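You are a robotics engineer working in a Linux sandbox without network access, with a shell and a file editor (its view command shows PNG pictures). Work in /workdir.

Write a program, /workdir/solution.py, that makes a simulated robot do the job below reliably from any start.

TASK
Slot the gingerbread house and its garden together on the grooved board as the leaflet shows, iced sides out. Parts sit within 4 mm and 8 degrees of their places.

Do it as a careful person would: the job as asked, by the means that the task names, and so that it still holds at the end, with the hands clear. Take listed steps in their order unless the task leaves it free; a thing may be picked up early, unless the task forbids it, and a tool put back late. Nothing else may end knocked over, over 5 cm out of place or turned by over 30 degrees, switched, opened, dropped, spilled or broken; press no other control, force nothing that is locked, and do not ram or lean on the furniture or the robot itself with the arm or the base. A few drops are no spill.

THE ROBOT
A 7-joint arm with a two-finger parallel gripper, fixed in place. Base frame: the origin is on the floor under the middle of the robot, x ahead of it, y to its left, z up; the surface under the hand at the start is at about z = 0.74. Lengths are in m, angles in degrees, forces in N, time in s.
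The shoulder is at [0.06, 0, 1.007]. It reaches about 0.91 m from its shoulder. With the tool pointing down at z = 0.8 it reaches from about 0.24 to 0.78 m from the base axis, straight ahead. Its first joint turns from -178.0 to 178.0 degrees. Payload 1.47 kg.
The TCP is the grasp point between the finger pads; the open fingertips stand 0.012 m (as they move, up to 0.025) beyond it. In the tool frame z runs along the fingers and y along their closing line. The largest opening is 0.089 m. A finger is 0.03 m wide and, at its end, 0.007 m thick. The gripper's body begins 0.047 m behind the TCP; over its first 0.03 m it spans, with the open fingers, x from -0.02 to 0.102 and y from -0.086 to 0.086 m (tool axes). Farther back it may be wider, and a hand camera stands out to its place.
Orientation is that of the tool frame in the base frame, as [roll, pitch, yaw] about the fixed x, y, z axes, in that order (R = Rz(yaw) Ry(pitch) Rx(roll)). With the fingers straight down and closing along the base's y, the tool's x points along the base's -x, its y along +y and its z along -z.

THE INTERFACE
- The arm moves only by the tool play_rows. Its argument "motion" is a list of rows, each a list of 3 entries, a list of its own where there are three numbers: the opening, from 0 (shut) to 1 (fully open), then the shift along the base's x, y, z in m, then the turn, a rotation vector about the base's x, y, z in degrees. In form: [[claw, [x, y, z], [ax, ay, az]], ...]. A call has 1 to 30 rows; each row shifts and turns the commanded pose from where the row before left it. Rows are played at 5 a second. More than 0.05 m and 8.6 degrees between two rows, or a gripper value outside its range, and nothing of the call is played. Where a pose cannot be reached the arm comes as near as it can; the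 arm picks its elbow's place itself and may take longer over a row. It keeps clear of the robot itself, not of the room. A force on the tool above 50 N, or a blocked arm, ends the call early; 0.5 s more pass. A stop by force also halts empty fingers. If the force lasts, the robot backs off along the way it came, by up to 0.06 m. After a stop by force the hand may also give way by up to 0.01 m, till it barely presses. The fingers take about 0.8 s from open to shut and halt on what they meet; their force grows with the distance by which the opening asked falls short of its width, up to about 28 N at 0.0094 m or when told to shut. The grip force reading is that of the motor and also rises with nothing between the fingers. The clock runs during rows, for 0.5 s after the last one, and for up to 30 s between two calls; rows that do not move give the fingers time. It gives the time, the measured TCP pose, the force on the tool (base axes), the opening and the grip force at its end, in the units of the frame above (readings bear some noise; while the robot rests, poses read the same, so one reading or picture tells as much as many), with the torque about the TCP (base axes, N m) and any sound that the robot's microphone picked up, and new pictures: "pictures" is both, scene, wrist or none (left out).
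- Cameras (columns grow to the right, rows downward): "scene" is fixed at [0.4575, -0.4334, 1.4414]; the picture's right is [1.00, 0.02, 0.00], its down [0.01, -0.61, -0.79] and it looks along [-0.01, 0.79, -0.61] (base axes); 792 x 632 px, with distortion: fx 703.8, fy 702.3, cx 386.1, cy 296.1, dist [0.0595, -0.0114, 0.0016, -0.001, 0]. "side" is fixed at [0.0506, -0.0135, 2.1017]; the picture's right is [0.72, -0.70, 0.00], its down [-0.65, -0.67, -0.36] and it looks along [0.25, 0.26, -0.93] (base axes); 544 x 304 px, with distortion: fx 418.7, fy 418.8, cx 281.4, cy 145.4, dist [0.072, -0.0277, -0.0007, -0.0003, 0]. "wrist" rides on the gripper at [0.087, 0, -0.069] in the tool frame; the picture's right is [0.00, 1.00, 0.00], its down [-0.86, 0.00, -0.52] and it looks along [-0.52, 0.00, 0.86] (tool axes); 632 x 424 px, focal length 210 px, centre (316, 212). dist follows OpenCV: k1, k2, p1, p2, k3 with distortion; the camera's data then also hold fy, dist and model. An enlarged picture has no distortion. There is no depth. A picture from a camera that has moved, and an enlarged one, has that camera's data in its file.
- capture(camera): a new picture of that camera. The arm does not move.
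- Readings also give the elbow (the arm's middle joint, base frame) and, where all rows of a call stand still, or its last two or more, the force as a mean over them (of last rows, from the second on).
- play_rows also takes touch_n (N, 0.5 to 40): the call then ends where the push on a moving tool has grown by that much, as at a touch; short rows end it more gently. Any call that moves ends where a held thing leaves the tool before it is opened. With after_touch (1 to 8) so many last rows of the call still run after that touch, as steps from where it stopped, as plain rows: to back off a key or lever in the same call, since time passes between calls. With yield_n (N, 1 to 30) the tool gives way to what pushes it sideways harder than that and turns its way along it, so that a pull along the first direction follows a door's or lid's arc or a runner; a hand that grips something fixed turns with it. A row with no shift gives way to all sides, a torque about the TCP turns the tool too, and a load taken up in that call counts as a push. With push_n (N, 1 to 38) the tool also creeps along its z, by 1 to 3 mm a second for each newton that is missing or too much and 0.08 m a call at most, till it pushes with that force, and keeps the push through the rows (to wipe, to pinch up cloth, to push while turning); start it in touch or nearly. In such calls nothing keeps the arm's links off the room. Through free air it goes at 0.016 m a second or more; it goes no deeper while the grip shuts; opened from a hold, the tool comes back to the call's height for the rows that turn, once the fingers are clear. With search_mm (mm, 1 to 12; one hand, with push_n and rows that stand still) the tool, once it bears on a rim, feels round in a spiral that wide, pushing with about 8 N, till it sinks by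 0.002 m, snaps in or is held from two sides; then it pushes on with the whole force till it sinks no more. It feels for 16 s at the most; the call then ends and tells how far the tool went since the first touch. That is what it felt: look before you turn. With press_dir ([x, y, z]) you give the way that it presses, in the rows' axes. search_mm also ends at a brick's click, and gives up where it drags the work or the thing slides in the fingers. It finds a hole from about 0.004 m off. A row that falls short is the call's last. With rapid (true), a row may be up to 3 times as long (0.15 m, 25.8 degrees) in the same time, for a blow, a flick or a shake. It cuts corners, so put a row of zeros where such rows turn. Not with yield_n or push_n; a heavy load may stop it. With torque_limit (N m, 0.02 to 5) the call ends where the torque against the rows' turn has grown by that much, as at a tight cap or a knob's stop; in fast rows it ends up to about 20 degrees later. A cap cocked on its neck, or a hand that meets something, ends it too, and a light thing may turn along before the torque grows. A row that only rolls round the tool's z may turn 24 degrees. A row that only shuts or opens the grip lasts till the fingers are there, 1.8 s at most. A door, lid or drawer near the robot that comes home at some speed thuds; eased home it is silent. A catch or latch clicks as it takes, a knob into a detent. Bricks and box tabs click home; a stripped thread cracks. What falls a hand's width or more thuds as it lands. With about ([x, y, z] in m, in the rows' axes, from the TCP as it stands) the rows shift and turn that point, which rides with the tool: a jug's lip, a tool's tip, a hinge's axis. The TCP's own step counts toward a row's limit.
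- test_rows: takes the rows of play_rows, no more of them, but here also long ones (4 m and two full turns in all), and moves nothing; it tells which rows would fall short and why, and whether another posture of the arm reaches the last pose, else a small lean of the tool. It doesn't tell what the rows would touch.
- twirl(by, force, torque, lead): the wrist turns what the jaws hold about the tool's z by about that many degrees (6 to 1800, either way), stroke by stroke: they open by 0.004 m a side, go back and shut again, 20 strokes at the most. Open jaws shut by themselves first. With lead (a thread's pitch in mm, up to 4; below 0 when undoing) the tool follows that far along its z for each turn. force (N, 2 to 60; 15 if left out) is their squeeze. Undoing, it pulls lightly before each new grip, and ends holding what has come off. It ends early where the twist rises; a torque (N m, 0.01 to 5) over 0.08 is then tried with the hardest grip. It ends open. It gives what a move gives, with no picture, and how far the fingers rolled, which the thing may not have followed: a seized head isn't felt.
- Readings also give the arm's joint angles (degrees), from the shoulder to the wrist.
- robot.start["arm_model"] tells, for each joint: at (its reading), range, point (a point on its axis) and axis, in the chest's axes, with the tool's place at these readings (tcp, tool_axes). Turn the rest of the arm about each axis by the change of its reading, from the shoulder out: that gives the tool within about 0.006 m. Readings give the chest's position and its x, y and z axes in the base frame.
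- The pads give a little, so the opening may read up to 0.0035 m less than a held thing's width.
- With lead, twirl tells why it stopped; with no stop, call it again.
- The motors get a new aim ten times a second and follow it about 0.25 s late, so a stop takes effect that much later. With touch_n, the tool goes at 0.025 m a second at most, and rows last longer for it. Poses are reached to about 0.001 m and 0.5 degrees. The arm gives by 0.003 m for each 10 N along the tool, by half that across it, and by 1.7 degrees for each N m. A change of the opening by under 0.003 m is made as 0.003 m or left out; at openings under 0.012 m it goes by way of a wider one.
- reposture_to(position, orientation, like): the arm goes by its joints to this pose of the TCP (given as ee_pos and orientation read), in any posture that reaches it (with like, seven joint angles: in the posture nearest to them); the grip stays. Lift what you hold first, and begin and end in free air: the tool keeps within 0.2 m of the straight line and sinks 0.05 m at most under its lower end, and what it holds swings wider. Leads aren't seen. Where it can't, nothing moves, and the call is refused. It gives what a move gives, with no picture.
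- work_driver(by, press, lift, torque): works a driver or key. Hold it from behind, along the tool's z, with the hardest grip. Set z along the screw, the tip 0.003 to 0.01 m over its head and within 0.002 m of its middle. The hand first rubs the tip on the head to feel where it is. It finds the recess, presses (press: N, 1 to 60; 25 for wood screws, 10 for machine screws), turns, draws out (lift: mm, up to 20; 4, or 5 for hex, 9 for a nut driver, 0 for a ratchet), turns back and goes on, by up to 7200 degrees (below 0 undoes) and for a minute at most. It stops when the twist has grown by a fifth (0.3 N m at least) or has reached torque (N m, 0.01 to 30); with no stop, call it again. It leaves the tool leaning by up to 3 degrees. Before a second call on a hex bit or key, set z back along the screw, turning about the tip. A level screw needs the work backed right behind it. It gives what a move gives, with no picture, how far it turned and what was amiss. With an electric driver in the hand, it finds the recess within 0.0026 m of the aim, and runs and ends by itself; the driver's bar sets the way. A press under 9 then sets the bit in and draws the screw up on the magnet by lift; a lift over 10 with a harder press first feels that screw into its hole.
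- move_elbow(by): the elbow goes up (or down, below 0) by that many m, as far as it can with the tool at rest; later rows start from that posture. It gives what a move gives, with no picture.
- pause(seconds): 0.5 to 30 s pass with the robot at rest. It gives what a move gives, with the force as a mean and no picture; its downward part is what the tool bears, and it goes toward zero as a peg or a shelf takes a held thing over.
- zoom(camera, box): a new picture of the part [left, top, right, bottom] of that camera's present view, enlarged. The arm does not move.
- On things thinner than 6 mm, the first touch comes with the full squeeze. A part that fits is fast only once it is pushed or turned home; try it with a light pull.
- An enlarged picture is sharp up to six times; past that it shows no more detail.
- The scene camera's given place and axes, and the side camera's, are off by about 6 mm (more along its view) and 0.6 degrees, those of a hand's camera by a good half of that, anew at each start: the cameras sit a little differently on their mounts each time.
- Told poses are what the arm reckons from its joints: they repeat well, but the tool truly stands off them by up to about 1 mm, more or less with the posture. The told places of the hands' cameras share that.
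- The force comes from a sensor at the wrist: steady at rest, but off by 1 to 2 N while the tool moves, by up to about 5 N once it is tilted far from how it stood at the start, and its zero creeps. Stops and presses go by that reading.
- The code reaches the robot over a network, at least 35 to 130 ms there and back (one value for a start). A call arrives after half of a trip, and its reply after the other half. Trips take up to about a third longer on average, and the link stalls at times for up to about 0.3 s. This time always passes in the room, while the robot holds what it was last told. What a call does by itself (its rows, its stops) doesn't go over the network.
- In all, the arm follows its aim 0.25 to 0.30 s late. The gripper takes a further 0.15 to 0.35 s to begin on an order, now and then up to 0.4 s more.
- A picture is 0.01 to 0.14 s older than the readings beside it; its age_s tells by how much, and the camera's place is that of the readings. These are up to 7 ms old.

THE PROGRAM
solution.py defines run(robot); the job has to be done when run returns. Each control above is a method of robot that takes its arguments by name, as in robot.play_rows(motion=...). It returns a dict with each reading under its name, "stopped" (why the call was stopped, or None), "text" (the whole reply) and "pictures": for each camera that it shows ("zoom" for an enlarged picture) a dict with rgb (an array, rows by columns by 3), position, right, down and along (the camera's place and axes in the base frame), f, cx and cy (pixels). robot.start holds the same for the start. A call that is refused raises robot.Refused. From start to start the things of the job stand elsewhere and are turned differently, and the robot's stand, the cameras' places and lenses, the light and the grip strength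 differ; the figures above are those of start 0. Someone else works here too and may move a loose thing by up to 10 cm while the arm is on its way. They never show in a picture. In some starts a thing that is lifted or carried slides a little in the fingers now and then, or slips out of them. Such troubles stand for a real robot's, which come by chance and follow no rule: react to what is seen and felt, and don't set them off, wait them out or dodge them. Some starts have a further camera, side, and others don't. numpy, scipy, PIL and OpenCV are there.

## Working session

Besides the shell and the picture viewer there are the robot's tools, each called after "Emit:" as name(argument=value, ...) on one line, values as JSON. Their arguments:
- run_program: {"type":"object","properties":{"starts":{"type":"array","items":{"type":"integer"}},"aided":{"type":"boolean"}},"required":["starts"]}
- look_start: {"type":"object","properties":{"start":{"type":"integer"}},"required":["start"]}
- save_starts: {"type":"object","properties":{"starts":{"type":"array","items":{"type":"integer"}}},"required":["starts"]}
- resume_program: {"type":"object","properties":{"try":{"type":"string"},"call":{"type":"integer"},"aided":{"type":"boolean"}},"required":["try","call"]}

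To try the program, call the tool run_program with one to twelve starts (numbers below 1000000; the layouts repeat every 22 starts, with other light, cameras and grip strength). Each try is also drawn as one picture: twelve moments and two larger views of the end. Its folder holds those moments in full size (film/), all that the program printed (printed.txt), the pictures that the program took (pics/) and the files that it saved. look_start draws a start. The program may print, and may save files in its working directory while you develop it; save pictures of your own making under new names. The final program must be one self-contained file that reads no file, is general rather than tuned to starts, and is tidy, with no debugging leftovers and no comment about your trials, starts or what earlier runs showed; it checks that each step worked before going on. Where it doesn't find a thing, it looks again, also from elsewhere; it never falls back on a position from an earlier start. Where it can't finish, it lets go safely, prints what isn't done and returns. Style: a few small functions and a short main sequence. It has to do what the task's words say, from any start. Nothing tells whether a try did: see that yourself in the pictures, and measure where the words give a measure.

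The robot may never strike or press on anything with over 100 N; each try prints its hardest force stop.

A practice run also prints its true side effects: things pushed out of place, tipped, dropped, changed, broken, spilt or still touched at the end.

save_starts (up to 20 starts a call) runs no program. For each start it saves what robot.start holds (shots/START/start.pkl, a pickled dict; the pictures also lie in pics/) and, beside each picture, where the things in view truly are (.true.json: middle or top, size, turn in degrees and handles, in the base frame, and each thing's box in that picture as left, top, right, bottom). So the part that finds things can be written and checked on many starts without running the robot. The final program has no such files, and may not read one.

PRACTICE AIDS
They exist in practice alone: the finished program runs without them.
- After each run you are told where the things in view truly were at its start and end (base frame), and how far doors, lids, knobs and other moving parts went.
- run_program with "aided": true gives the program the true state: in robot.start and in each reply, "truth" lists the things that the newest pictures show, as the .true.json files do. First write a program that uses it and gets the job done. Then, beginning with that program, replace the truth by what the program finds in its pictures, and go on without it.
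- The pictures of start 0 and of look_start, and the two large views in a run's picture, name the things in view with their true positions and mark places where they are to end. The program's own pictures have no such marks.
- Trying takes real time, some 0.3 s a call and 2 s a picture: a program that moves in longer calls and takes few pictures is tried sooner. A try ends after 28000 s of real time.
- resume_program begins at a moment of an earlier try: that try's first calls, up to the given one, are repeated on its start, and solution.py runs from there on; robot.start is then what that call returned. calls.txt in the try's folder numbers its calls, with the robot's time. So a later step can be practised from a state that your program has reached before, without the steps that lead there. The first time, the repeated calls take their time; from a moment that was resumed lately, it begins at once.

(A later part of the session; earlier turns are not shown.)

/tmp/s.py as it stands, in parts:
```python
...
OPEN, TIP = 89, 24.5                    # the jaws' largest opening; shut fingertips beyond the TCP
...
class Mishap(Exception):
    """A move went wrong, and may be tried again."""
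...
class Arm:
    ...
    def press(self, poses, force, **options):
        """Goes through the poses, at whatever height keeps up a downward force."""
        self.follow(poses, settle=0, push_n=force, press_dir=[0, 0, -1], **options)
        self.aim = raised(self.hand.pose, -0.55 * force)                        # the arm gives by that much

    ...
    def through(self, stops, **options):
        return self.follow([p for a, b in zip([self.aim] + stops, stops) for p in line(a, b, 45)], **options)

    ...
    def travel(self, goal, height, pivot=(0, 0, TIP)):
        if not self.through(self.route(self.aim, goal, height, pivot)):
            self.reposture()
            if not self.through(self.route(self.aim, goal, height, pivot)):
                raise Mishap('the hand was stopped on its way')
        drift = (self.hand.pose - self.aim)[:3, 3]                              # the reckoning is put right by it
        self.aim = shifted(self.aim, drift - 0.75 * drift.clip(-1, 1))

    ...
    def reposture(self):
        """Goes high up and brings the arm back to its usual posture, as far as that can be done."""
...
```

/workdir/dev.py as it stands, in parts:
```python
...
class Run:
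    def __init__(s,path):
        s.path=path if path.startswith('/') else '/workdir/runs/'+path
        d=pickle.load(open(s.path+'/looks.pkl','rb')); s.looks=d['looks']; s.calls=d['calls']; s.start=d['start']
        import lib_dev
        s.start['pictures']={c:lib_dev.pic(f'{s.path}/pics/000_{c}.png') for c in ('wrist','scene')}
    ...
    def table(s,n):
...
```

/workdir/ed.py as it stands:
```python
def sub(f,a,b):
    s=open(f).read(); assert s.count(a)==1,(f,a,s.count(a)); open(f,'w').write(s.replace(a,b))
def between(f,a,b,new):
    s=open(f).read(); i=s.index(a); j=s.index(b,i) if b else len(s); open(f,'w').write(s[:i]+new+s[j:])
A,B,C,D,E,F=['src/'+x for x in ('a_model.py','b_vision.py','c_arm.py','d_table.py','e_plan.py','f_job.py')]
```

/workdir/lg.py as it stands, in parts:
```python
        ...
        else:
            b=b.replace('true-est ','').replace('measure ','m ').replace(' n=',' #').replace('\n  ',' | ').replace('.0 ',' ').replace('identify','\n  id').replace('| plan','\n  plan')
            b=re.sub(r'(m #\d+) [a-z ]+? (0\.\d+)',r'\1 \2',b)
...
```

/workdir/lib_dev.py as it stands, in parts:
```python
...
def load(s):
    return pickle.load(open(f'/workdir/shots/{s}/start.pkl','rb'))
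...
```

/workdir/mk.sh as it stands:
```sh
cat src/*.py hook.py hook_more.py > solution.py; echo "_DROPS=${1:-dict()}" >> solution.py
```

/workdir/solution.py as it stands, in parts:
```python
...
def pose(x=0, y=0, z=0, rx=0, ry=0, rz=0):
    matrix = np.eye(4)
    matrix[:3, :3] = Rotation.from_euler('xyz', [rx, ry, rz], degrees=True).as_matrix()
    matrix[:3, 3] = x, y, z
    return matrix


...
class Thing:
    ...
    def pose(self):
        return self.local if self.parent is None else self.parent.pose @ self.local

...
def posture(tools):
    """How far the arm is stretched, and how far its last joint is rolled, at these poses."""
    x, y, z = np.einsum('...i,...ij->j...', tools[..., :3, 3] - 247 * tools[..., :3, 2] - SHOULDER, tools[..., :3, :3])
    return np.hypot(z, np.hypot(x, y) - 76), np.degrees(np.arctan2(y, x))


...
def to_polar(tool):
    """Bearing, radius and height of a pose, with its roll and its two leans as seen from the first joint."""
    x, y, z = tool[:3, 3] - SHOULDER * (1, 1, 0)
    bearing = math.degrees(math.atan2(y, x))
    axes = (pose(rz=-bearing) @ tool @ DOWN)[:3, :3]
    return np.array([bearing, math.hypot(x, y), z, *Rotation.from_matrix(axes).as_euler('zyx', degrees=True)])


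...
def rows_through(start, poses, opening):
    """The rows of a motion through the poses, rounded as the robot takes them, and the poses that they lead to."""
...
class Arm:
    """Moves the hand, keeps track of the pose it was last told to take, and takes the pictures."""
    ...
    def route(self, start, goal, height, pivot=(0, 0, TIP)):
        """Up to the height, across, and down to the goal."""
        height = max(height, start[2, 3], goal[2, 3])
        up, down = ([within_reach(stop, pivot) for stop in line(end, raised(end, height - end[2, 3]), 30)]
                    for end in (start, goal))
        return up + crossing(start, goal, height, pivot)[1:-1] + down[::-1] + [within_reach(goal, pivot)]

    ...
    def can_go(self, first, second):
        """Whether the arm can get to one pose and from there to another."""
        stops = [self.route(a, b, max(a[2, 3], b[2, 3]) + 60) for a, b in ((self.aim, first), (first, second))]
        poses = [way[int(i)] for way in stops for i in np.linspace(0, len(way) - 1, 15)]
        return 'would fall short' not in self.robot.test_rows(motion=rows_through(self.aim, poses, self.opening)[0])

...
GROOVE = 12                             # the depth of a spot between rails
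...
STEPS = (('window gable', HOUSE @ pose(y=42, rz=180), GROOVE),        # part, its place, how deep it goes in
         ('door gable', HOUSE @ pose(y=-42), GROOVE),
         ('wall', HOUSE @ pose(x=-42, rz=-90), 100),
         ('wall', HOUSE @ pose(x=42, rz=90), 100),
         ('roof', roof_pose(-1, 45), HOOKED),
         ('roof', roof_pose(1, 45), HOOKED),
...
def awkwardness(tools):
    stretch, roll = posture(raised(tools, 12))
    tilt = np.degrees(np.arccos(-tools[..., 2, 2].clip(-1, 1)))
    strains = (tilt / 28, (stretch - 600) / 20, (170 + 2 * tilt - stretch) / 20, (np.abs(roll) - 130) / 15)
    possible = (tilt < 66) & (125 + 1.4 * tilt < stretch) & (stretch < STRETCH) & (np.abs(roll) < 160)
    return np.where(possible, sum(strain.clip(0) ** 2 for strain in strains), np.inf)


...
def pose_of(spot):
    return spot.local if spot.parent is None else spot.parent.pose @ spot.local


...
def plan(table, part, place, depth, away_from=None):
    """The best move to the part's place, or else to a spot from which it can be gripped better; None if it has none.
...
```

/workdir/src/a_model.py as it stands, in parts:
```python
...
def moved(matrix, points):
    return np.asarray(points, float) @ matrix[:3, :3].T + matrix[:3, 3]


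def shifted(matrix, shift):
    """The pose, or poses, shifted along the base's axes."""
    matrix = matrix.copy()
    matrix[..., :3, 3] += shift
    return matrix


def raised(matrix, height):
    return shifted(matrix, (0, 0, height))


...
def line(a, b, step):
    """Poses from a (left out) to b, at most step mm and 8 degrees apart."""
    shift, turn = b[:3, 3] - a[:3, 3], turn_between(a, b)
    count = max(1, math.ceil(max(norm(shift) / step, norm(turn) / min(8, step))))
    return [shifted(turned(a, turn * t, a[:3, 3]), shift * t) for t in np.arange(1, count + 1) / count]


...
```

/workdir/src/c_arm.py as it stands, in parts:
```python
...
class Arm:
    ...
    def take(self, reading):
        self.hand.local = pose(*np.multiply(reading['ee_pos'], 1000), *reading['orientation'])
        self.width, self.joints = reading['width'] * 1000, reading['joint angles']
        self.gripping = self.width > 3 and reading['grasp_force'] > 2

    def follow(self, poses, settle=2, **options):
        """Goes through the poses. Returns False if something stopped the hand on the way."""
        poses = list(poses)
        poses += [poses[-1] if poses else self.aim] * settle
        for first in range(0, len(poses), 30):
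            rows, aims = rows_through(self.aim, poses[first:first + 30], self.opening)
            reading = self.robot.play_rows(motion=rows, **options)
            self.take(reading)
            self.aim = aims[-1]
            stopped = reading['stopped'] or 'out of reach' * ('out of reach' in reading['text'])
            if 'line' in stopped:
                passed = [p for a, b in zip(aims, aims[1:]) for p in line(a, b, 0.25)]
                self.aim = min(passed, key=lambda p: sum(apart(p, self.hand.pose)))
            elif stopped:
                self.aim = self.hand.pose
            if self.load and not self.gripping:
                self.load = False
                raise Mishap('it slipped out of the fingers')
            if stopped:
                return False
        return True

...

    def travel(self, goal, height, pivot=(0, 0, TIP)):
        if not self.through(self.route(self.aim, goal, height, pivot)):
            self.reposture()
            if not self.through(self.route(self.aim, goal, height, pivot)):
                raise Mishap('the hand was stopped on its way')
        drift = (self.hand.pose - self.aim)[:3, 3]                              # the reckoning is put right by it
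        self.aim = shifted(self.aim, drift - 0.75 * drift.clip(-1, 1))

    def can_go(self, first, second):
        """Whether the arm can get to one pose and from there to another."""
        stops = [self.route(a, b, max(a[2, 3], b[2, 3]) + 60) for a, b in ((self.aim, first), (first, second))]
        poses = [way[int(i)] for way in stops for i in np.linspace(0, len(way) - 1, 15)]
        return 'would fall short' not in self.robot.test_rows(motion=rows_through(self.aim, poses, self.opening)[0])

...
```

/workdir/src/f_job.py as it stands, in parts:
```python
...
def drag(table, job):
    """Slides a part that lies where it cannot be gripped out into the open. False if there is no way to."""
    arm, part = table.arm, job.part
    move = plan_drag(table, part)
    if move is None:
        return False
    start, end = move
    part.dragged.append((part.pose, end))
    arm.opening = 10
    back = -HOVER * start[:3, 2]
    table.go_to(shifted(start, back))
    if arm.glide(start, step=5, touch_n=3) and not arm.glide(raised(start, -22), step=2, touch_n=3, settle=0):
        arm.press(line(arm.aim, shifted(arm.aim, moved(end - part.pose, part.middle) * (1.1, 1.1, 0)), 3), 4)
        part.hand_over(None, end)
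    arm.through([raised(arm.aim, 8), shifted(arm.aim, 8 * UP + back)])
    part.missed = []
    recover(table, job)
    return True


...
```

Emit:
resume_program(try="042_start54", call=368)

```text
start 54: the program ran to its end; ended at 815 s after 9 calls; force stops 0; side effects: gb fence is still touched; picture: runs/045_start54/film.png
truly, at the start (base frame, m): grooved board middle [0.481, 0.418, 0.749], turned -53.0 degrees; gingerbread fence middle [0.117, 0.453, 0.767], turned -44.0 degrees; gingerbread dog middle [0.157, 0.492, 0.778], turned -44.0 degrees; gingerbread wall middle [0.196, 0.533, 0.787], turned -44.0 degrees; gingerbread roof middle [0.235, 0.573, 0.79], turned -44.0 degrees; gingerbread door gable middle [0.275, 0.613, 0.815], turned -44.0 degrees; gingerbread fence middle [0.599, 0.045, 0.767], turned -24.0 degrees; gingerbread short tree middle [0.621, 0.093, 0.781], turned -24.0 degrees; gingerbread tall tree middle [0.642, 0.142, 0.797], turned -24.0 degrees; gingerbread wall middle [0.663, 0.191, 0.787], turned -24.0 degrees; gingerbread roof middle [0.684, 0.239, 0.79], turned -24.0 degrees; gingerbread window gable middle [0.706, 0.288, 0.815], turned -24.0 degrees; gingerbread chimney middle [0.353, 0.674, 0.762], turned -15.0 degrees; cooling rack middle [0.652, 0.166, 0.75], turned -24.0 degrees
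truly, at the end (base frame, m): grooved board middle [0.481, 0.419, 0.749], turned -53.0 degrees; gingerbread fence middle [0.354, 0.455, 0.769], turned -53.0 degrees; gingerbread dog middle [0.157, 0.492, 0.778], turned -44.0 degrees; gingerbread wall middle [0.449, 0.503, 0.789], turned -143.0 degrees; gingerbread roof middle [0.453, 0.497, 0.855], turned -143.0 degrees; gingerbread door gable middle [0.44, 0.445, 0.817], turned -53.0 degrees; gingerbread fence middle [0.43, 0.35, 1.068], turned 123.0 degrees; gingerbread short tree middle [0.576, 0.368, 0.783], turned 127.0 degrees; gingerbread tall tree middle [0.576, 0.368, 0.799], turned 37.0 degrees; gingerbread wall middle [0.5, 0.436, 0.789], turned 37.0 degrees; gingerbread roof middle [0.496, 0.443, 0.855], turned 37.0 degrees; gingerbread window gable middle [0.508, 0.496, 0.817], turned 127.0 degrees; gingerbread chimney middle [0.494, 0.485, 0.902], turned -53.0 degrees; cooling rack middle [0.196, 0.533, 0.75], turned -44.0 degrees; cooling rack middle [0.652, 0.166, 0.75], turned -24.0 degrees
down would fall short: row 1, 2, 3, 4, 5, 6, 7, 8 (row 1: the arm would meet the robot's body; short by 0.001 m and 7.0 degrees; another posture of the arm reaches the last pose)
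down far would fall short: row 2 (row 2: the arm would meet the robot's body; short by 0.013 m and 7.0 degrees; another posture of the arm reaches the last pose)
down left would fall short: row 1, 2, 3, 4, 5, 6, 7, 8 (row 1: the arm would meet the robot's body; short by 0.026 m and 8.0 degrees; another posture of the arm reaches the last pose)
down right would fall short: row 3 (row 3: the arm would meet the robot's body; short by 0.023 m and 7.0 degrees; another posture of the arm reaches the last pose)
far every row is in reach
low would fall short: row 1, 2, 3, 4, 5, 6, 7, 8 (row 1: the arm would meet the robot's body; short by 0.009 m and 7.0 degrees; another posture of the arm reaches the last pose)
same refused it found no way there; nothing moved
far refused it found no way there; nothing moved
half refused it found no way there; nothing moved
```

```bash
cd /workdir && python - <<'E'
from dev import *
r=Run('042_start54')
t,part=r.table(358)
t.arm.can_go=lambda a,b: True
grip,start,spot=plan(t,part,STEPS[10][1],GROOVE)
end=pose_of(spot)@grip.tool
print(to_polar(start),to_polar(end),posture(start),posture(end),awkwardness(start),awkwardness(end))
src=''.join(open(f).read() for f in sorted(glob.glob('src/*.py')))
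src+='''
def run(robot):
    s=robot.start
    arm=Arm.__new__(Arm); arm.robot=robot; arm.opening=76
    arm.aim=pose(*np.multiply(s['ee_pos'],1000),*s['orientation'])
    a,b=np.array(%r),np.array(%r)
    print('can_go',arm.can_go(a,b))
    for h in (831,860,900,950):
        way=arm.route(arm.aim,a,800)[-1:]+arm.route(a,b,h)
        way=[way[int(i)] for i in np.linspace(0,len(way)-1,30)]
        print(h,robot.test_rows(motion=rows_through(arm.aim,way,76)[0])['text'][:300])
'''%(start.tolist(),end.tolist())
open('solution.py','w').write(src)
E
```

```text
[  18.54587504  486.73850832  765.08242661 -147.81700176  -30.6518949    17.78832218] [ 44.69850806 489.69555936 774.30037793 -14.70943395 -58.08955379 -12.58875069] (np.float64(307.55284993908236), np.float64(-134.034698423033)) (np.float64(288.82880480752607), np.float64(-52.22221262598078)) 1.670725298992789 4.493935311564728
```

Emit:
resume_program(try="042_start54", call=357)

```text
start 54: the program ran to its end; ended at 789 s after 5 calls; force stops 0; side effects: none; picture: runs/046_start54/film.png
truly, at the start (base frame, m): grooved board middle [0.481, 0.418, 0.749], turned -53.0 degrees; gingerbread fence middle [0.117, 0.453, 0.767], turned -44.0 degrees; gingerbread dog middle [0.157, 0.492, 0.778], turned -44.0 degrees; gingerbread wall middle [0.196, 0.533, 0.787], turned -44.0 degrees; gingerbread roof middle [0.235, 0.573, 0.79], turned -44.0 degrees; gingerbread door gable middle [0.275, 0.613, 0.815], turned -44.0 degrees; gingerbread fence middle [0.599, 0.045, 0.767], turned -24.0 degrees; gingerbread short tree middle [0.621, 0.093, 0.781], turned -24.0 degrees; gingerbread tall tree middle [0.642, 0.142, 0.797], turned -24.0 degrees; gingerbread wall middle [0.663,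 0.191, 0.787], turned -24.0 degrees; gingerbread roof middle [0.684, 0.239, 0.79], turned -24.0 degrees; gingerbread window gable middle [0.706, 0.288, 0.815], turned -24.0 degrees; gingerbread chimney middle [0.353, 0.674, 0.762], turned -15.0 degrees; cooling rack middle [0.652, 0.166, 0.75], turned -24.0 degrees
truly, at the end (base frame, m): grooved board middle [0.481, 0.419, 0.749], turned -53.0 degrees; gingerbread fence middle [0.354, 0.455, 0.769], turned -53.0 degrees; gingerbread dog middle [0.157, 0.492, 0.778], turned -44.0 degrees; gingerbread wall middle [0.449, 0.503, 0.789], turned -143.0 degrees; gingerbread roof middle [0.453, 0.497, 0.855], turned -143.0 degrees; gingerbread door gable middle [0.44, 0.445, 0.817], turned -53.0 degrees; gingerbread fence middle [0.527, 0.16, 0.743], turned -44.0 degrees; gingerbread short tree middle [0.576, 0.368, 0.783], turned 127.0 degrees; gingerbread tall tree middle [0.576, 0.368, 0.799], turned 37.0 degrees; gingerbread wall middle [0.5, 0.436, 0.789], turned 37.0 degrees; gingerbread roof middle [0.496, 0.443, 0.855], turned 37.0 degrees; gingerbread window gable middle [0.508, 0.496, 0.817], turned 127.0 degrees; gingerbread chimney middle [0.494, 0.485, 0.902], turned -53.0 degrees; cooling rack middle [0.652, 0.166, 0.75], turned -24.0 degrees; leaflet middle [0.757, 0.517, 0.873], turned -43.0 degrees
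can_go True
831 every row is in reach
860 every row is in reach
900 every row is in reach
950 every row is in reach
```

```bash
cd /workdir && cat > t_v.py <<'E'
from dev import *
import os
for d in sorted(glob.glob('/workdir/runs/03[2-9]*')+glob.glob('/workdir/runs/04[0-2]*')):
    if not os.path.exists(d+'/looks.pkl'): continue
    calls=pickle.load(open(d+'/looks.pkl','rb'))['calls']; out=[]; last=None
    for n,name,k,rep in calls:
        if name!='play_rows': continue
        P=pose(*np.multiply(rep['ee_pos'],1000),*rep['orientation']); p=to_polar(P); J=rep['joint angles']
        held=rep['grasp_force']>5
        if 'out of reach' in rep['text'] and (last is None or n-last>25): out.append('  !!%d%s lean %.0f/%.0f r%.0f J%s %s'%(n,'H'*held,p[4],p[5],p[1],np.round(J).astype(int),rep['text'].split('out of reach')[1].split('(')[-1][7:40].replace('\n',' '))); last=n
        elif k.get('touch_n') and held and p[4]<-35 and (not out or not out[-1].startswith('  s') or n-ls>20): out.append('  s%d lean %.0f/%.0f r%.0f J5 %.0f J6 %.0f'%(n,p[4],p[5],p[1],J[4],J[5])); ls=n
    if out: print(d[-11:],*out)
E
python t_v.py | cut -c1-420
```

```text
/032_start6   s416 lean -48/31 r691 J5 49 J6 -17
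033_start22   s412 lean -54/51 r679 J5 125 J6 44
033_start25   s331 lean -46/-45 r572 J5 -112 J6 36
033_start32   !!1 lean -12/-0 r415 J[  54  105 -150  120   88  143  176]  the shoulder); short by 0.004 m    s241 lean -49/-13 r629 J5 -66 J6 -9
037_start49   !!1 lean -11/0 r458 J[ 128  -98  -39  112  -88  134 -175]  the shoulder); short by 0.002 m    !!122 lean -17/0 r384 J[-52 -44  47 146  43  56 -33] the arm would meet the robot's bo
037_start51   s171 lean -51/23 r696 J5 119 J6 24
038_start30   s371 lean -39/-8 r478 J5 -130 J6 1
038_start49   !!1 lean -11/0 r457 J[ 129  -98  -38  112  -89  134 -175]  the shoulder); short by 0.002 m    s276 lean -41/-20 r558 J5 -100 J6 23   s551 lean -43/32 r683 J5 105 J6 35
038_start51   s148 lean -51/23 r695 J5 118 J6 17   s238 lean -46/22 r600 J5 102 J6 8
041_start30   s231 lean -35/0 r660 J5 124 J6 62
041_start44   !!6 lean -40/-0 r450 J[ 121  117 -143  144  111  124  -48] the arm would meet the robot's bo   s257 lean -50/1 r477 J5 24 J6 -19   s388 lean -45/38 r631 J5 -4 J6 -14
041_start47   s143 lean -36/-30 r451 J5 -96 J6 26
041_start53   !!1 lean -13/0 r404 J[ 140 -104  -27  120  -86  146 -176]  the shoulder); short by 0.004 m    s160 lean -39/51 r594 J5 105 J6 62
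042_start30   !!208H lean 48/11 r512 J[ 11  84   3  15   4 131   8] the arm is stretched; short by 0.
042_start45   s175 lean -47/21 r766 J5 54 J6 -1   s196 lean -47/21 r767 J5 55 J6 -3   s235 lean -54/-13 r689 J5 10 J6 -29   s260 lean -56/-30 r527 J5 -130 J6 26
042_start47   s122 lean -36/-30 r449 J5 -89 J6 5   s145 lean -47/-43 r518 J5 -117 J6 35
042_start48   s222 lean -49/-15 r588 J5 7 J6 -27   s321 lean -63/-26 r590 J5 18 J6 -52   !!326 lean -23/-4 r512 J[ -92  -17  176   92  175  -48 -172]  the shoulder); short by 0.011 m    !!352 lean -19/-5 r456 J[-100  -10  171   84  176  -67 -176]  the shoulder); short by 0.008 m 
042_start50   s127 lean -36/19 r704 J5 75 J6 32
042_start54   !!365H lean -57/-12 r485 J[ 127   33  -74  144  176   27 -133]  the arm would meet the robot's b   s371 lean -57/-13 r486 J5 115 J6 10   !!392 lean -57/-12 r487 J[ 175   39 -125  144   84   11  -51] the arm would meet the robot's bo
```

```bash
cd /workdir && python - <<'E'
from ed import *
between(C,'    def travel(self','    def can_go','''    def travel(self, goal, height, pivot=(0, 0, TIP)):
        """Goes along the route. If stopped, comes back the same way and tries once more from the usual posture."""
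        for _ in range(2):
            start = self.aim
            if self.through(self.route(start, goal, height, pivot)):
                drift = (self.hand.pose - self.aim)[:3, 3]                      # the reckoning is put right by it
                self.aim = shifted(self.aim, drift - 0.75 * drift.clip(-1, 1))
                return
            self.through(self.route(self.aim, raised(start, max(0, height - start[2, 3])), height, pivot))
            self.reposture()
        raise Mishap('the hand was stopped on its way')

''')
sub(F,'''        arm.press(line(arm.aim, shifted(arm.aim, moved(end - part.pose, part.middle) * (1.1, 1.1, 0)), 3), 4)
''','''        shift = moved(end - part.pose, part.middle) * (1, 1, 0)
        arm.press(line(arm.aim, shifted(arm.aim, shift * (1 + 3 / norm(shift))), 3), 4)
''')
E
awk 'length>120' src/*.py; sh mk.sh '(0.33,0,12)'
```

```text
(no output)
```

Emit:
run_program(starts=[54,49,32,66,68,70], aided=true)

```text
start 54: the program ran to its end; ended at 1115 s after 730 calls; force stops 0; side effects: none; picture: runs/047_start54/film.png
truly, at the start (base frame, m): grooved board middle [0.481, 0.418, 0.749], turned -53.0 degrees; gingerbread fence middle [0.117, 0.453, 0.767], turned -44.0 degrees; gingerbread dog middle [0.157, 0.492, 0.778], turned -44.0 degrees; gingerbread wall middle [0.196, 0.533, 0.787], turned -44.0 degrees; gingerbread roof middle [0.235, 0.573, 0.79], turned -44.0 degrees; gingerbread door gable middle [0.275, 0.613, 0.815], turned -44.0 degrees; gingerbread fence middle [0.599, 0.045, 0.767], turned -24.0 degrees; gingerbread short tree middle [0.621, 0.093, 0.781], turned -24.0 degrees; gingerbread tall tree middle [0.642, 0.142, 0.797], turned -24.0 degrees; gingerbread wall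 middle [0.663, 0.191, 0.787], turned -24.0 degrees; gingerbread roof middle [0.684, 0.239, 0.79], turned -24.0 degrees; gingerbread window gable middle [0.706, 0.288, 0.815], turned -24.0 degrees; gingerbread chimney middle [0.353, 0.674, 0.762], turned -15.0 degrees; cooling rack middle [0.652, 0.166, 0.75], turned -24.0 degrees
truly, at the end (base frame, m): grooved board middle [0.481, 0.418, 0.749], turned -53.0 degrees; gingerbread fence middle [0.354, 0.454, 0.769], turned 127.0 degrees; gingerbread dog middle [0.501, 0.306, 0.783], turned -53.0 degrees; gingerbread wall middle [0.45, 0.504, 0.789], turned -143.0 degrees; gingerbread roof middle [0.454, 0.498, 0.855], turned -143.0 degrees; gingerbread door gable middle [0.441, 0.445, 0.817], turned -53.0 degrees; gingerbread fence middle [0.426, 0.359, 0.769], turned -53.0 degrees; gingerbread short tree middle [0.577, 0.367, 0.783], turned 127.0 degrees; gingerbread tall tree middle [0.577, 0.368, 0.799], turned 36.0 degrees; gingerbread wall middle [0.501, 0.436, 0.789], turned 37.0 degrees; gingerbread roof middle [0.496, 0.444, 0.855], turned 37.0 degrees; gingerbread window gable middle [0.508, 0.496, 0.817], turned 127.0 degrees; gingerbread chimney middle [0.495, 0.486, 0.902], turned -53.0 degrees; cooling rack middle [0.196, 0.533, 0.75], turned -45.0 degrees; cooling rack middle [0.653, 0.166, 0.75], turned -24.0 degrees
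Looking for the short tree: let fall.
Looking for the fence: let fall.

start 49: the program ran to its end; ended at 1738 s after 772 calls; force stops 0; side effects: none; picture: runs/047_start49/film.png
truly, at the start (base frame, m): grooved board middle [0.469, 0.28, 0.749], turned 72.0 degrees; gingerbread fence middle [0.15, 0.355, 0.767], turned -48.0 degrees; gingerbread dog middle [0.192, 0.392, 0.778], turned -48.0 degrees; gingerbread wall middle [0.233, 0.431, 0.787], turned -48.0 degrees; gingerbread roof middle [0.275, 0.469, 0.79], turned -48.0 degrees; gingerbread door gable middle [0.316, 0.507, 0.815], turned -48.0 degrees; gingerbread fence middle [0.63, -0.028, 0.767], turned -56.0 degrees; gingerbread short tree middle [0.674, 0.001, 0.781], turned -56.0 degrees; gingerbread tall tree middle [0.718, 0.031, 0.797], turned -56.0 degrees; gingerbread wall middle [0.762, 0.06, 0.787], turned -56.0 degrees; gingerbread roof middle [0.806, 0.09, 0.79], turned -56.0 degrees; gingerbread window gable middle [0.85, 0.119, 0.815], turned -56.0 degrees; gingerbread chimney middle [0.375, 0.611, 0.762], turned 46.0 degrees; cooling rack middle [0.74, 0.046, 0.75], turned -56.0 degrees
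truly, at the end (base frame, m): grooved board middle [0.469, 0.28, 0.749], turned 72.0 degrees; gingerbread fence middle [0.512, 0.155, 0.769], turned -108.0 degrees; gingerbread dog middle [0.548, 0.362, 0.78], turned 72.0 degrees; gingerbread wall middle [0.418, 0.205, 0.789], turned -18.0 degrees; gingerbread roof middle [0.422, 0.212, 0.855], turned -18.0 degrees; gingerbread door gable middle [0.471, 0.231, 0.817], turned 72.0 degrees; gingerbread fence middle [0.549, 0.269, 0.769], turned -108.0 degrees; gingerbread short tree middle [0.456, 0.388, 0.783], turned 72.0 degrees; gingerbread tall tree middle [0.456, 0.388, 0.799], turned 162.0 degrees; gingerbread wall middle [0.446, 0.285, 0.789], turned 162.0 degrees; gingerbread roof middle [0.441, 0.277, 0.855], turned 162.0 degrees; gingerbread window gable middle [0.391, 0.258, 0.817], turned -108.0 degrees; gingerbread chimney middle [0.408, 0.252, 0.901], turned 72.0 degrees; cooling rack middle [0.233, 0.431, 0.75], turned -48.0 degrees
Looking for the window gable: let fall.
Looking for the door gable: let fall.
Looking for the tall tree: let fall.
Looking for the fence: let fall.
Looking for the fence: let fall.

start 32: the program ran to its end; ended at 1973 s after 975 calls; force stops 0; side effects: none; picture: runs/047_start32/film.png
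truly, at the start (base frame, m): grooved board middle [0.481, 0.418, 0.749], turned -53.0 degrees; gingerbread fence middle [0.117, 0.453, 0.767], turned -44.0 degrees; gingerbread dog middle [0.157, 0.492, 0.778], turned -44.0 degrees; gingerbread wall middle [0.196, 0.533, 0.787], turned -44.0 degrees; gingerbread roof middle [0.235, 0.573, 0.79], turned -44.0 degrees; gingerbread door gable middle [0.275, 0.613, 0.815], turned -44.0 degrees; gingerbread fence middle [0.599, 0.045, 0.767], turned -24.0 degrees; gingerbread short tree middle [0.621, 0.093, 0.781], turned -24.0 degrees; gingerbread tall tree middle [0.642, 0.142, 0.797], turned -24.0 degrees; gingerbread wall middle [0.663, 0.191, 0.787], turned -24.0 degrees; gingerbread roof middle [0.684, 0.239, 0.79], turned -24.0 degrees; gingerbread window gable middle [0.706, 0.288, 0.815], turned -24.0 degrees; gingerbread chimney middle [0.353, 0.674, 0.762], turned -15.0 degrees; cooling rack middle [0.652, 0.166, 0.75], turned -24.0 degrees
truly, at the end (base frame, m): grooved board middle [0.481, 0.419, 0.749], turned -53.0 degrees; gingerbread fence middle [0.113, 0.452, 0.767], turned -46.0 degrees; gingerbread dog middle [0.154, 0.491, 0.778], turned -46.0 degrees; gingerbread wall middle [0.187, 0.525, 0.786], turned 134.0 degrees; gingerbread roof middle [0.233, 0.571, 0.79], turned -45.0 degrees; gingerbread door gable middle [0.441, 0.445, 0.817], turned -54.0 degrees; gingerbread fence middle [0.599, 0.045, 0.767], turned -24.0 degrees; gingerbread short tree middle [0.621, 0.093, 0.781], turned -24.0 degrees; gingerbread tall tree middle [0.642, 0.142, 0.797], turned -24.0 degrees; gingerbread wall middle [0.663, 0.19, 0.787], turned -24.0 degrees; gingerbread roof middle [0.685, 0.239, 0.79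], turned -24.0 degrees; gingerbread window gable middle [0.508, 0.496, 0.817], turned 125.0 degrees; gingerbread chimney middle [0.353, 0.674, 0.762], turned -15.0 degrees; cooling rack middle [0.193, 0.531, 0.75], turned -46.0 degrees
Looking for the window gable: let fall.
Looking for the door gable: let fall.
Looking for the wall: let fall.
Stopped: the wall would not stay at its place. Not in place: wall, wall, roof, roof, chimney, short tree, tall tree, fence, fence, dog.

start 66: the program ran to its end; ended at 1922 s after 1002 calls; force stops 0; side effects: none; picture: runs/047_start66/film.png
truly, at the start (base frame, m): grooved board middle [0.391, 0.315, 0.749], turned -143.0 degrees; gingerbread fence middle [0.159, 0.476, 0.767], turned -26.0 degrees; gingerbread dog middle [0.185, 0.526, 0.778], turned -26.0 degrees; gingerbread wall middle [0.209, 0.577, 0.787], turned -26.0 degrees; gingerbread roof middle [0.234, 0.628, 0.79], turned -26.0 degrees; gingerbread door gable middle [0.259, 0.678, 0.815], turned -26.0 degrees; gingerbread fence middle [0.578, 0.054, 0.767], turned -45.0 degrees; gingerbread short tree middle [0.616, 0.091, 0.781], turned -45.0 degrees; gingerbread tall tree middle [0.654, 0.128, 0.797], turned -45.0 degrees; gingerbread wall middle [0.692, 0.165, 0.787], turned -45.0 degrees; gingerbread roof middle [0.73, 0.202, 0.79], turned -45.0 degrees; gingerbread window gable middle [0.767, 0.24, 0.815], turned -45.0 degrees; gingerbread chimney middle [0.364, 0.514, 0.762], turned -51.0 degrees; cooling rack middle [0.209, 0.577, 0.75], turned -26.0 degrees
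truly, at the end (base frame, m): grooved board middle [0.391, 0.316, 0.749], turned -143.0 degrees; gingerbread fence middle [0.159, 0.476, 0.767], turned -26.0 degrees; gingerbread dog middle [0.185, 0.526, 0.778], turned -26.0 degrees; gingerbread wall middle [0.455, 0.326, 0.758], turned -143.0 degrees; gingerbread roof middle [0.234, 0.628, 0.79], turned -26.0 degrees; gingerbread door gable middle [0.379, 0.408, 0.762], turned -143.0 degrees; gingerbread fence middle [0.578, 0.054, 0.767], turned -45.0 degrees; gingerbread short tree middle [0.616, 0.091, 0.781], turned -45.0 degrees; gingerbread tall tree middle [0.654, 0.128, 0.797], turned -45.0 degrees; gingerbread wall middle [0.692, 0.165, 0.787], turned -45.0 degrees; gingerbread roof middle [0.73, 0.202, 0.79], turned -45.0 degrees; gingerbread window gable middle [0.467, 0.278, 0.767], turned 37.0 degrees; gingerbread chimney middle [0.364, 0.514, 0.762], turned -51.0 degrees; cooling rack middle [0.673, 0.147, 0.75], turned -45.0 degrees
Looking for the wall: let fall.
Stopped: the window gable would not stay at its place. Not in place: window gable, door gable, wall, wall, roof, roof, chimney, short tree, tall tree, fence, fence, dog.

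start 68: the program ran to its end; ended at 1522 s after 644 calls; force stops 0; side effects: none; picture: runs/047_start68/film.png
truly, at the start (base frame, m): grooved board middle [0.483, 0.265, 0.749], turned 46.0 degrees; gingerbread fence middle [0.268, 0.375, 0.767], turned -28.0 degrees; gingerbread dog middle [0.296, 0.424, 0.778], turned -28.0 degrees; gingerbread wall middle [0.322, 0.474, 0.787], turned -28.0 degrees; gingerbread roof middle [0.349, 0.524, 0.79], turned -28.0 degrees; gingerbread door gable middle [0.376, 0.573, 0.815], turned -28.0 degrees; gingerbread fence middle [0.636, -0.035, 0.767], turned -24.0 degrees; gingerbread short tree middle [0.658, 0.013, 0.781], turned -24.0 degrees; gingerbread tall tree middle [0.68, 0.061, 0.797], turned -24.0 degrees; gingerbread wall middle [0.702, 0.109, 0.787], turned -24.0 degrees; gingerbread roof middle [0.724, 0.158, 0.79], turned -24.0 degrees; gingerbread window gable middle [0.746, 0.206, 0.815], turned -24.0 degrees; gingerbread chimney middle [0.07, 0.47, 0.762], turned 17.0 degrees; cooling rack middle [0.322, 0.474, 0.75], turned -28.0 degrees
truly, at the end (base frame, m): grooved board middle [0.483, 0.265, 0.749], turned 46.0 degrees; gingerbread fence middle [0.466, 0.134, 0.769], turned -134.0 degrees; gingerbread dog middle [0.296, 0.424, 0.778], turned -28.0 degrees; gingerbread wall middle [0.405, 0.22, 0.789], turned -44.0 degrees; gingerbread roof middle [0.41, 0.225, 0.855], turned -44.0 degrees; gingerbread door gable middle [0.463, 0.221, 0.817], turned 46.0 degrees; gingerbread fence middle [0.522, 0.221, 0.759], turned 56.0 degrees; gingerbread short tree middle [0.519, 0.366, 0.783], turned 46.0 degrees; gingerbread tall tree middle [0.519, 0.366, 0.799],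 turned -44.0 degrees; gingerbread wall middle [0.462, 0.281, 0.789], turned 135.0 degrees; gingerbread roof middle [0.457, 0.274, 0.855], turned 136.0 degrees; gingerbread window gable middle [0.403, 0.28, 0.817], turned -134.0 degrees; gingerbread chimney middle [0.416, 0.267, 0.902], turned -134.0 degrees
Looking for the window gable: let fall.
Looking for the fence: let fall.
Looking for the fence: it could not be gripped.
Looking for the fence: let fall.
Stopped: the fence would not stay at its place. Not in place: fence, dog.

start 70: the program ran to its end; ended at 1318 s after 587 calls; force stops 0; side effects: none; picture: runs/047_start70/film.png
truly, at the start (base frame, m): grooved board middle [0.457, 0.459, 0.749], turned 42.0 degrees; gingerbread fence middle [0.183, 0.477, 0.767], turned -30.0 degrees; gingerbread dog middle [0.211, 0.525, 0.778], turned -30.0 degrees; gingerbread wall middle [0.238, 0.575, 0.787], turned -30.0 degrees; gingerbread roof middle [0.266, 0.624, 0.79], turned -30.0 degrees; gingerbread door gable middle [0.293, 0.673, 0.815], turned -30.0 degrees; gingerbread fence middle [0.561, 0.11, 0.767], turned -38.0 degrees; gingerbread short tree middle [0.594, 0.152, 0.781], turned -38.0 degrees; gingerbread tall tree middle [0.626, 0.194, 0.797], turned -38.0 degrees; gingerbread wall middle [0.659, 0.236, 0.787], turned -38.0 degrees; gingerbread roof middle [0.691, 0.278, 0.79], turned -38.0 degrees; gingerbread window gable middle [0.724, 0.32, 0.815], turned -38.0 degrees; gingerbread chimney middle [0.439, 0.703, 0.762], turned 179.0 degrees; cooling rack middle [0.642, 0.215, 0.75], turned -38.0 degrees
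truly, at the end (base frame, m): grooved board middle [0.457, 0.459, 0.749], turned 42.0 degrees; gingerbread fence middle [0.433, 0.329, 0.769], turned -138.0 degrees; gingerbread dog middle [0.566, 0.49, 0.78], turned 42.0 degrees; gingerbread wall middle [0.377, 0.419, 0.789], turned -48.0 degrees; gingerbread roof middle [0.382, 0.424, 0.855], turned -48.0 degrees; gingerbread door gable middle [0.379, 0.478, 0.817], turned 42.0 degrees; gingerbread fence middle [0.522, 0.41, 0.769], turned -138.0 degrees; gingerbread short tree middle [0.5, 0.558, 0.783], turned -138.0 degrees; gingerbread tall tree middle [0.5, 0.559, 0.799], turned 132.0 degrees; gingerbread wall middle [0.438, 0.476, 0.789], turned 132.0 degrees; gingerbread roof middle [0.433, 0.471, 0.855], turned 132.0 degrees; gingerbread window gable middle [0.436, 0.416, 0.817], turned 42.0 degrees; gingerbread chimney middle [0.391, 0.466, 0.902], turned 42.0 degrees; cooling rack middle [0.238, 0.575, 0.75], turned -30.0 degrees; cooling rack middle [0.642, 0.215, 0.75], turned -38.0 degrees
Looking for the wall: let fall.
Looking for the short tree: let fall.
Looking for the fence: let fall.
```

```bash
cd /workdir && grep -v -e REPOSTURE -e '^  > ' runs/047_start70/dev.log | awk '/^== roof/{exit} 1' | cut -c1-175 | sed 's/true-est //' | sed -n '17,90p'
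```

```text
  measure n=58 door gable 0.97 [-0.0 -0.2 0.1] yaw 0 tilt 0
  in place True [0.6 -0.3 0.1 -0.0 0.1 -0.0]
== wall n=58
  plan F0 > board 0 depth 100
  measure n=61 wall 0.85 [0.8 0.1 0.0] yaw -0 tilt 0
  held n=64 w 6.5/7.0
  LET FALL at [376 419 956]
  iced -0.027
  identify n=85 wall True 0.95 [307 433 816] [337 409 815] normal [0.62 0.79 0.00] [0.0 -0.5 -0.3] yaw -121 tilt 90
  review n=85 5
  measure n=93 window gable 0.14 [-0.2 -18.1 -1.5] yaw -0 tilt 17
  iced -0.005
  identify n=109 window gable True 0.97 [446 405 816] [435 418 751] normal [0.65 -0.72 -0.24] [0.8 -113.6 -28.7] yaw -0 tilt 17
  measure n=117 door gable 0.19 [0.7 -15.4 -1.3] yaw -0 tilt 14
  iced 0.031
  identify n=133 door gable True 0.98 [367 492 816] [380 478 751] normal [0.64 -0.71 0.29] [-0.1 112.8 -34.0] yaw 180 tilt 14
  plan F30 > rack 60 depth 12
  measure n=136 wall 0.92 [-0.0 -1.2 -0.3] yaw -120 tilt 90
  held n=139 w 6.5/7.0
  measure n=142 rack 0.83 [0.2 0.7 -0.6] yaw -0 tilt 5
  touch n=145 [-0.4 -0.4 0.4 -0.0 -0.0 0.1]
  measure n=155 wall 0.98 [0.0 0.6 -1.1] yaw -0 tilt 6
  CLEARED False [304.2 196.4 -0.4 0.8 -8.8 -169.5]
== door gable n=155
  plan F17 > rack 5 depth 12
  measure n=158 door gable 0.91 [-0.2 113.0 -34.1] yaw 180 tilt 14
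  held n=161 w 6.0/7.0
  measure n=163 rack 0.93 [266.7 -44.4 -44.0] yaw 72 tilt 14
  touch n=166 [-0.4 1.0 0.2 0.1 0.2 0.0]
  measure n=176 door gable 0.94 [265.3 -59.7 -14.3] yaw 72 tilt 14
  CLEARED False [-24.6 255.7 -2.5 -12.7 9.3 -71.2]
== window gable n=176
  plan F14 > board 0 depth 12
  measure n=181 window gable 0.92 [25.4 -262.9 -66.8] yaw 108 tilt 15
  held n=184 w 6.0/7.0
  measure n=186 board 0.90 [24.7 -171.4 -46.2] yaw 108 tilt 15
  touch n=189 [-0.3 -0.6 -0.4 -0.1 -0.1 0.2]
  measure n=199 window gable 0.98 [25.4 -171.4 -3.2] yaw 108 tilt 15
  in place True [-0.8 -0.3 -0.1 0.1 -0.0 0.2]
== door gable n=199
  plan F18 > board 10 depth 12
  measure n=202 door gable 0.81 [171.1 -28.8 -5.3] yaw 72 tilt 0
  held n=205 w 6.0/7.0
  measure n=207 board 0.94 [1.3 84.4 -42.2] yaw 0 tilt 0
  touch n=210 [-0.6 -0.1 1.7 -0.1 0.2 0.2]
  pressed [-0.4 0.4 1.4 -0.0 0.5 0.0]
  measure n=221 door gable 0.97 [-0.2 84.1 0.5] yaw 0 tilt 0
  in place True [0.6 0.1 0.3 -0.1 0.2 -0.1]
== wall n=221
  plan F10 > board 10 depth 100
  measure n=224 wall 0.78 [0.7 -0.0 -1.0] yaw -0 tilt 6
  held n=227 w 6.5/7.0
  measure n=230 board 0.97 [0.5 -0.5 -2.0] yaw 0 tilt 0
  touch n=235 [-0.1 -0.1 2.2 0.0 0.2 0.0]
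  pressed [-0.2 0.3 2.3 -0.0 0.6 0.0]
  measure n=247 wall 0.96 [-0.2 -0.1 0.5] yaw 0 tilt 0
  in place True [0.7 0.5 0.4 -0.0 0.2 0.0]
== wall n=247
  plan F0 > board 0 depth 100
  measure n=250 wall 0.85 [1.0 0.3 0.0] yaw -0 tilt 0
  held n=253 w 6.0/7.0
  measure n=256 board 0.91 [1.2 0.4 -0.4] yaw -0 tilt 0
  touch n=261 [0.1 -0.2 0.0 -0.4 0.0 -0.1]
  measure n=271 wall 0.98 [-0.2 0.5 0.7] yaw -0 tilt 0
  in place True [1.2 -0.2 0.1 0.5 0.0 0.2]
```

```bash
cd /workdir && f(){ grep -v -e REPOSTURE -e '^  > ' runs/047_start$1/dev.log | cut -c1-165 | sed 's/true-est //'; }; f 32 | awk '/^== door/{c++} c>=1' | sed -n '1,75p' | cut -c1-150
```

```text
== door gable n=212
  plan F0 > board 0 depth 12
  measure n=215 door gable 0.74 [1.2 -0.1 -0.5] yaw 0 tilt 0
  held n=218 w 6.1/7.0
  LET FALL at [378 509 899]
  iced -0.024
  identify n=239 door gable True 0.91 [327 561 817] [328 561 749] normal [0.70 0.71 0.00] [0.1 -0.1 0.5] yaw -0 tilt 1
  review n=239 5
  plan F1 > board 0 depth 12
  measure n=242 door gable 0.89 [0.4 -0.3 0.5] yaw -0 tilt 1
  held n=245 w 6.1/7.0
  measure n=247 board 0.91 [0.6 -0.0 -0.1] yaw -0 tilt 0
  no touch n=250 [0.3 0.5 -0.9 -0.1 -0.1 0.1]
  measure n=260 door gable 0.96 [-0.2 -0.2 -0.1] yaw -0 tilt 0
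  in place True [0.1 0.7 0.3 0.2 0.2 0.2]
== wall n=260
  plan F0 > board 0 depth 100
  measure n=263 wall 0.86 [-0.3 -0.5 -0.0] yaw 1 tilt 0
  held n=266 w 6.1/7.0
  LET FALL at [289 523 956]
  iced -0.170
  identify n=287 wall True 0.98 [349 311 744] [331 276 744] normal [0.00 0.00 1.00] [0.1 -0.5 -0.9] yaw 0 tilt 90
  review n=287 5
  plan E35 > rack 50 depth 12
  measure n=290 wall 0.90 [0.7 -0.7 -0.9] yaw 0 tilt 90
  reach n=293 True [0.4 0.1 -1.1]
  held n=295 w 73.3/78.0
  measure n=298 rack 0.83 [4.1 2.0 -0.8] yaw -1 tilt 90
  touch n=301 [-15.4 0.8 0.7 -0.0 -0.2 0.3]
  touch n=304 [-3.3 2.9 0.0 0.1 -0.2 0.3]
  measure n=314 wall 0.23 [2.3 13.3 -0.9] yaw 177 tilt 90
  iced -0.009
  identify n=330 wall True 0.94 [195 533 813] [169 561 813] normal [-0.71 -0.71 -0.00] [-0.1 0.8 0.4] yaw 128 tilt 90
  review n=330 4
  in place False [183.4 -176.4 23.4 -63.5 -73.0 -63.1]
  plan F30 > rack 60 depth 12
  measure n=333 wall 0.78 [-0.2 0.8 0.5] yaw 134 tilt 90
  held n=336 w 6.1/7.0
  measure n=339 rack 0.91 [0.5 -0.0 -2.6] yaw 180 tilt 174
  touch n=342 [-0.3 0.7 6.1 0.1 0.3 -0.2]
  pressed [-2.3 0.6 3.2 0.2 2.9 -0.4]
  measure n=353 wall 0.82 [-0.4 0.3 0.9] yaw 179 tilt 166
  in place False [192.0 -175.1 -3.7 9.5 11.5 98.0]
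  plan F13 > board 0 depth 100
  measure n=356 wall 0.90 [-1.8 -0.3 1.0] yaw 179 tilt 166
  held n=359 w 6.1/7.0
  measure n=361 board 0.82 [-2.1 0.3 0.6] yaw -180 tilt 180
  touch n=365 [0.1 -0.2 38.8 -0.2 -0.2 -0.0]
  touch n=368 [-2.7 -1.0 38.9 -0.2 -0.2 -0.0]
  touch n=371 [2.2 -1.1 38.7 -0.2 -0.2 0.1]
  touch n=374 [-0.5 1.1 39.1 -0.2 -0.2 0.1]
  touch n=377 [0.3 -2.2 38.6 -0.3 -0.3 0.1]
  touch n=380 [-0.1 -0.1 38.7 -0.3 -0.3 0.2]
  measure n=384 rack 0.85 [-1.9 -0.5 0.0] yaw 180 tilt 167
  touch n=387 [0.1 0.2 -0.0 -0.1 -0.5 -0.2]
  measure n=397 wall 0.82 [0.1 0.4 1.2] yaw 179 tilt 166
  in place False [193.9 -175.1 -4.0 9.9 11.4 98.3]
  plan F13 > board 0 depth 100
  measure n=400 wall 0.92 [-1.0 -0.3 1.3] yaw 180 tilt 166
  held n=403 w 6.1/7.0
  measure n=405 board 0.84 [-1.3 -0.3 1.5] yaw -180 tilt 180
  touch n=409 [0.1 -0.4 37.9 -0.4 -0.3 -0.2]
  touch n=412 [-2.7 -0.5 38.1 -0.4 -0.4 -0.2]
  touch n=415 [3.0 -0.7 38.5 -0.4 -0.4 -0.2]
  touch n=418 [0.1 1.5 38.3 -0.4 -0.5 -0.2]
  touch n=421 [0.7 -1.8 38.0 -0.3 -0.5 -0.2]
  touch n=424 [-0.2 -0.3 38.0 -0.3 -0.5 -0.2]
  measure n=428 rack 0.85 [-1.4 -0.0 1.2] yaw 180 tilt 167
  touch n=431 [0.4 0.2 -0.3 -0.1 -0.7 -0.2]
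  measure n=441 wall 0.82 [-0.2 0.3 1.1] yaw 180 tilt 166
  in place False [194.5 -174.6 -3.9 9.8 11.5 98.3]
  plan F13 > board 0 depth 100
  measure n=444 wall 0.92 [-1.1 -0.1 1.2] yaw 180 tilt 166
  held n=447 w 6.1/7.0
  measure n=449 board 0.82 [-1.3 0.3 0.3] yaw -180 tilt 180
```

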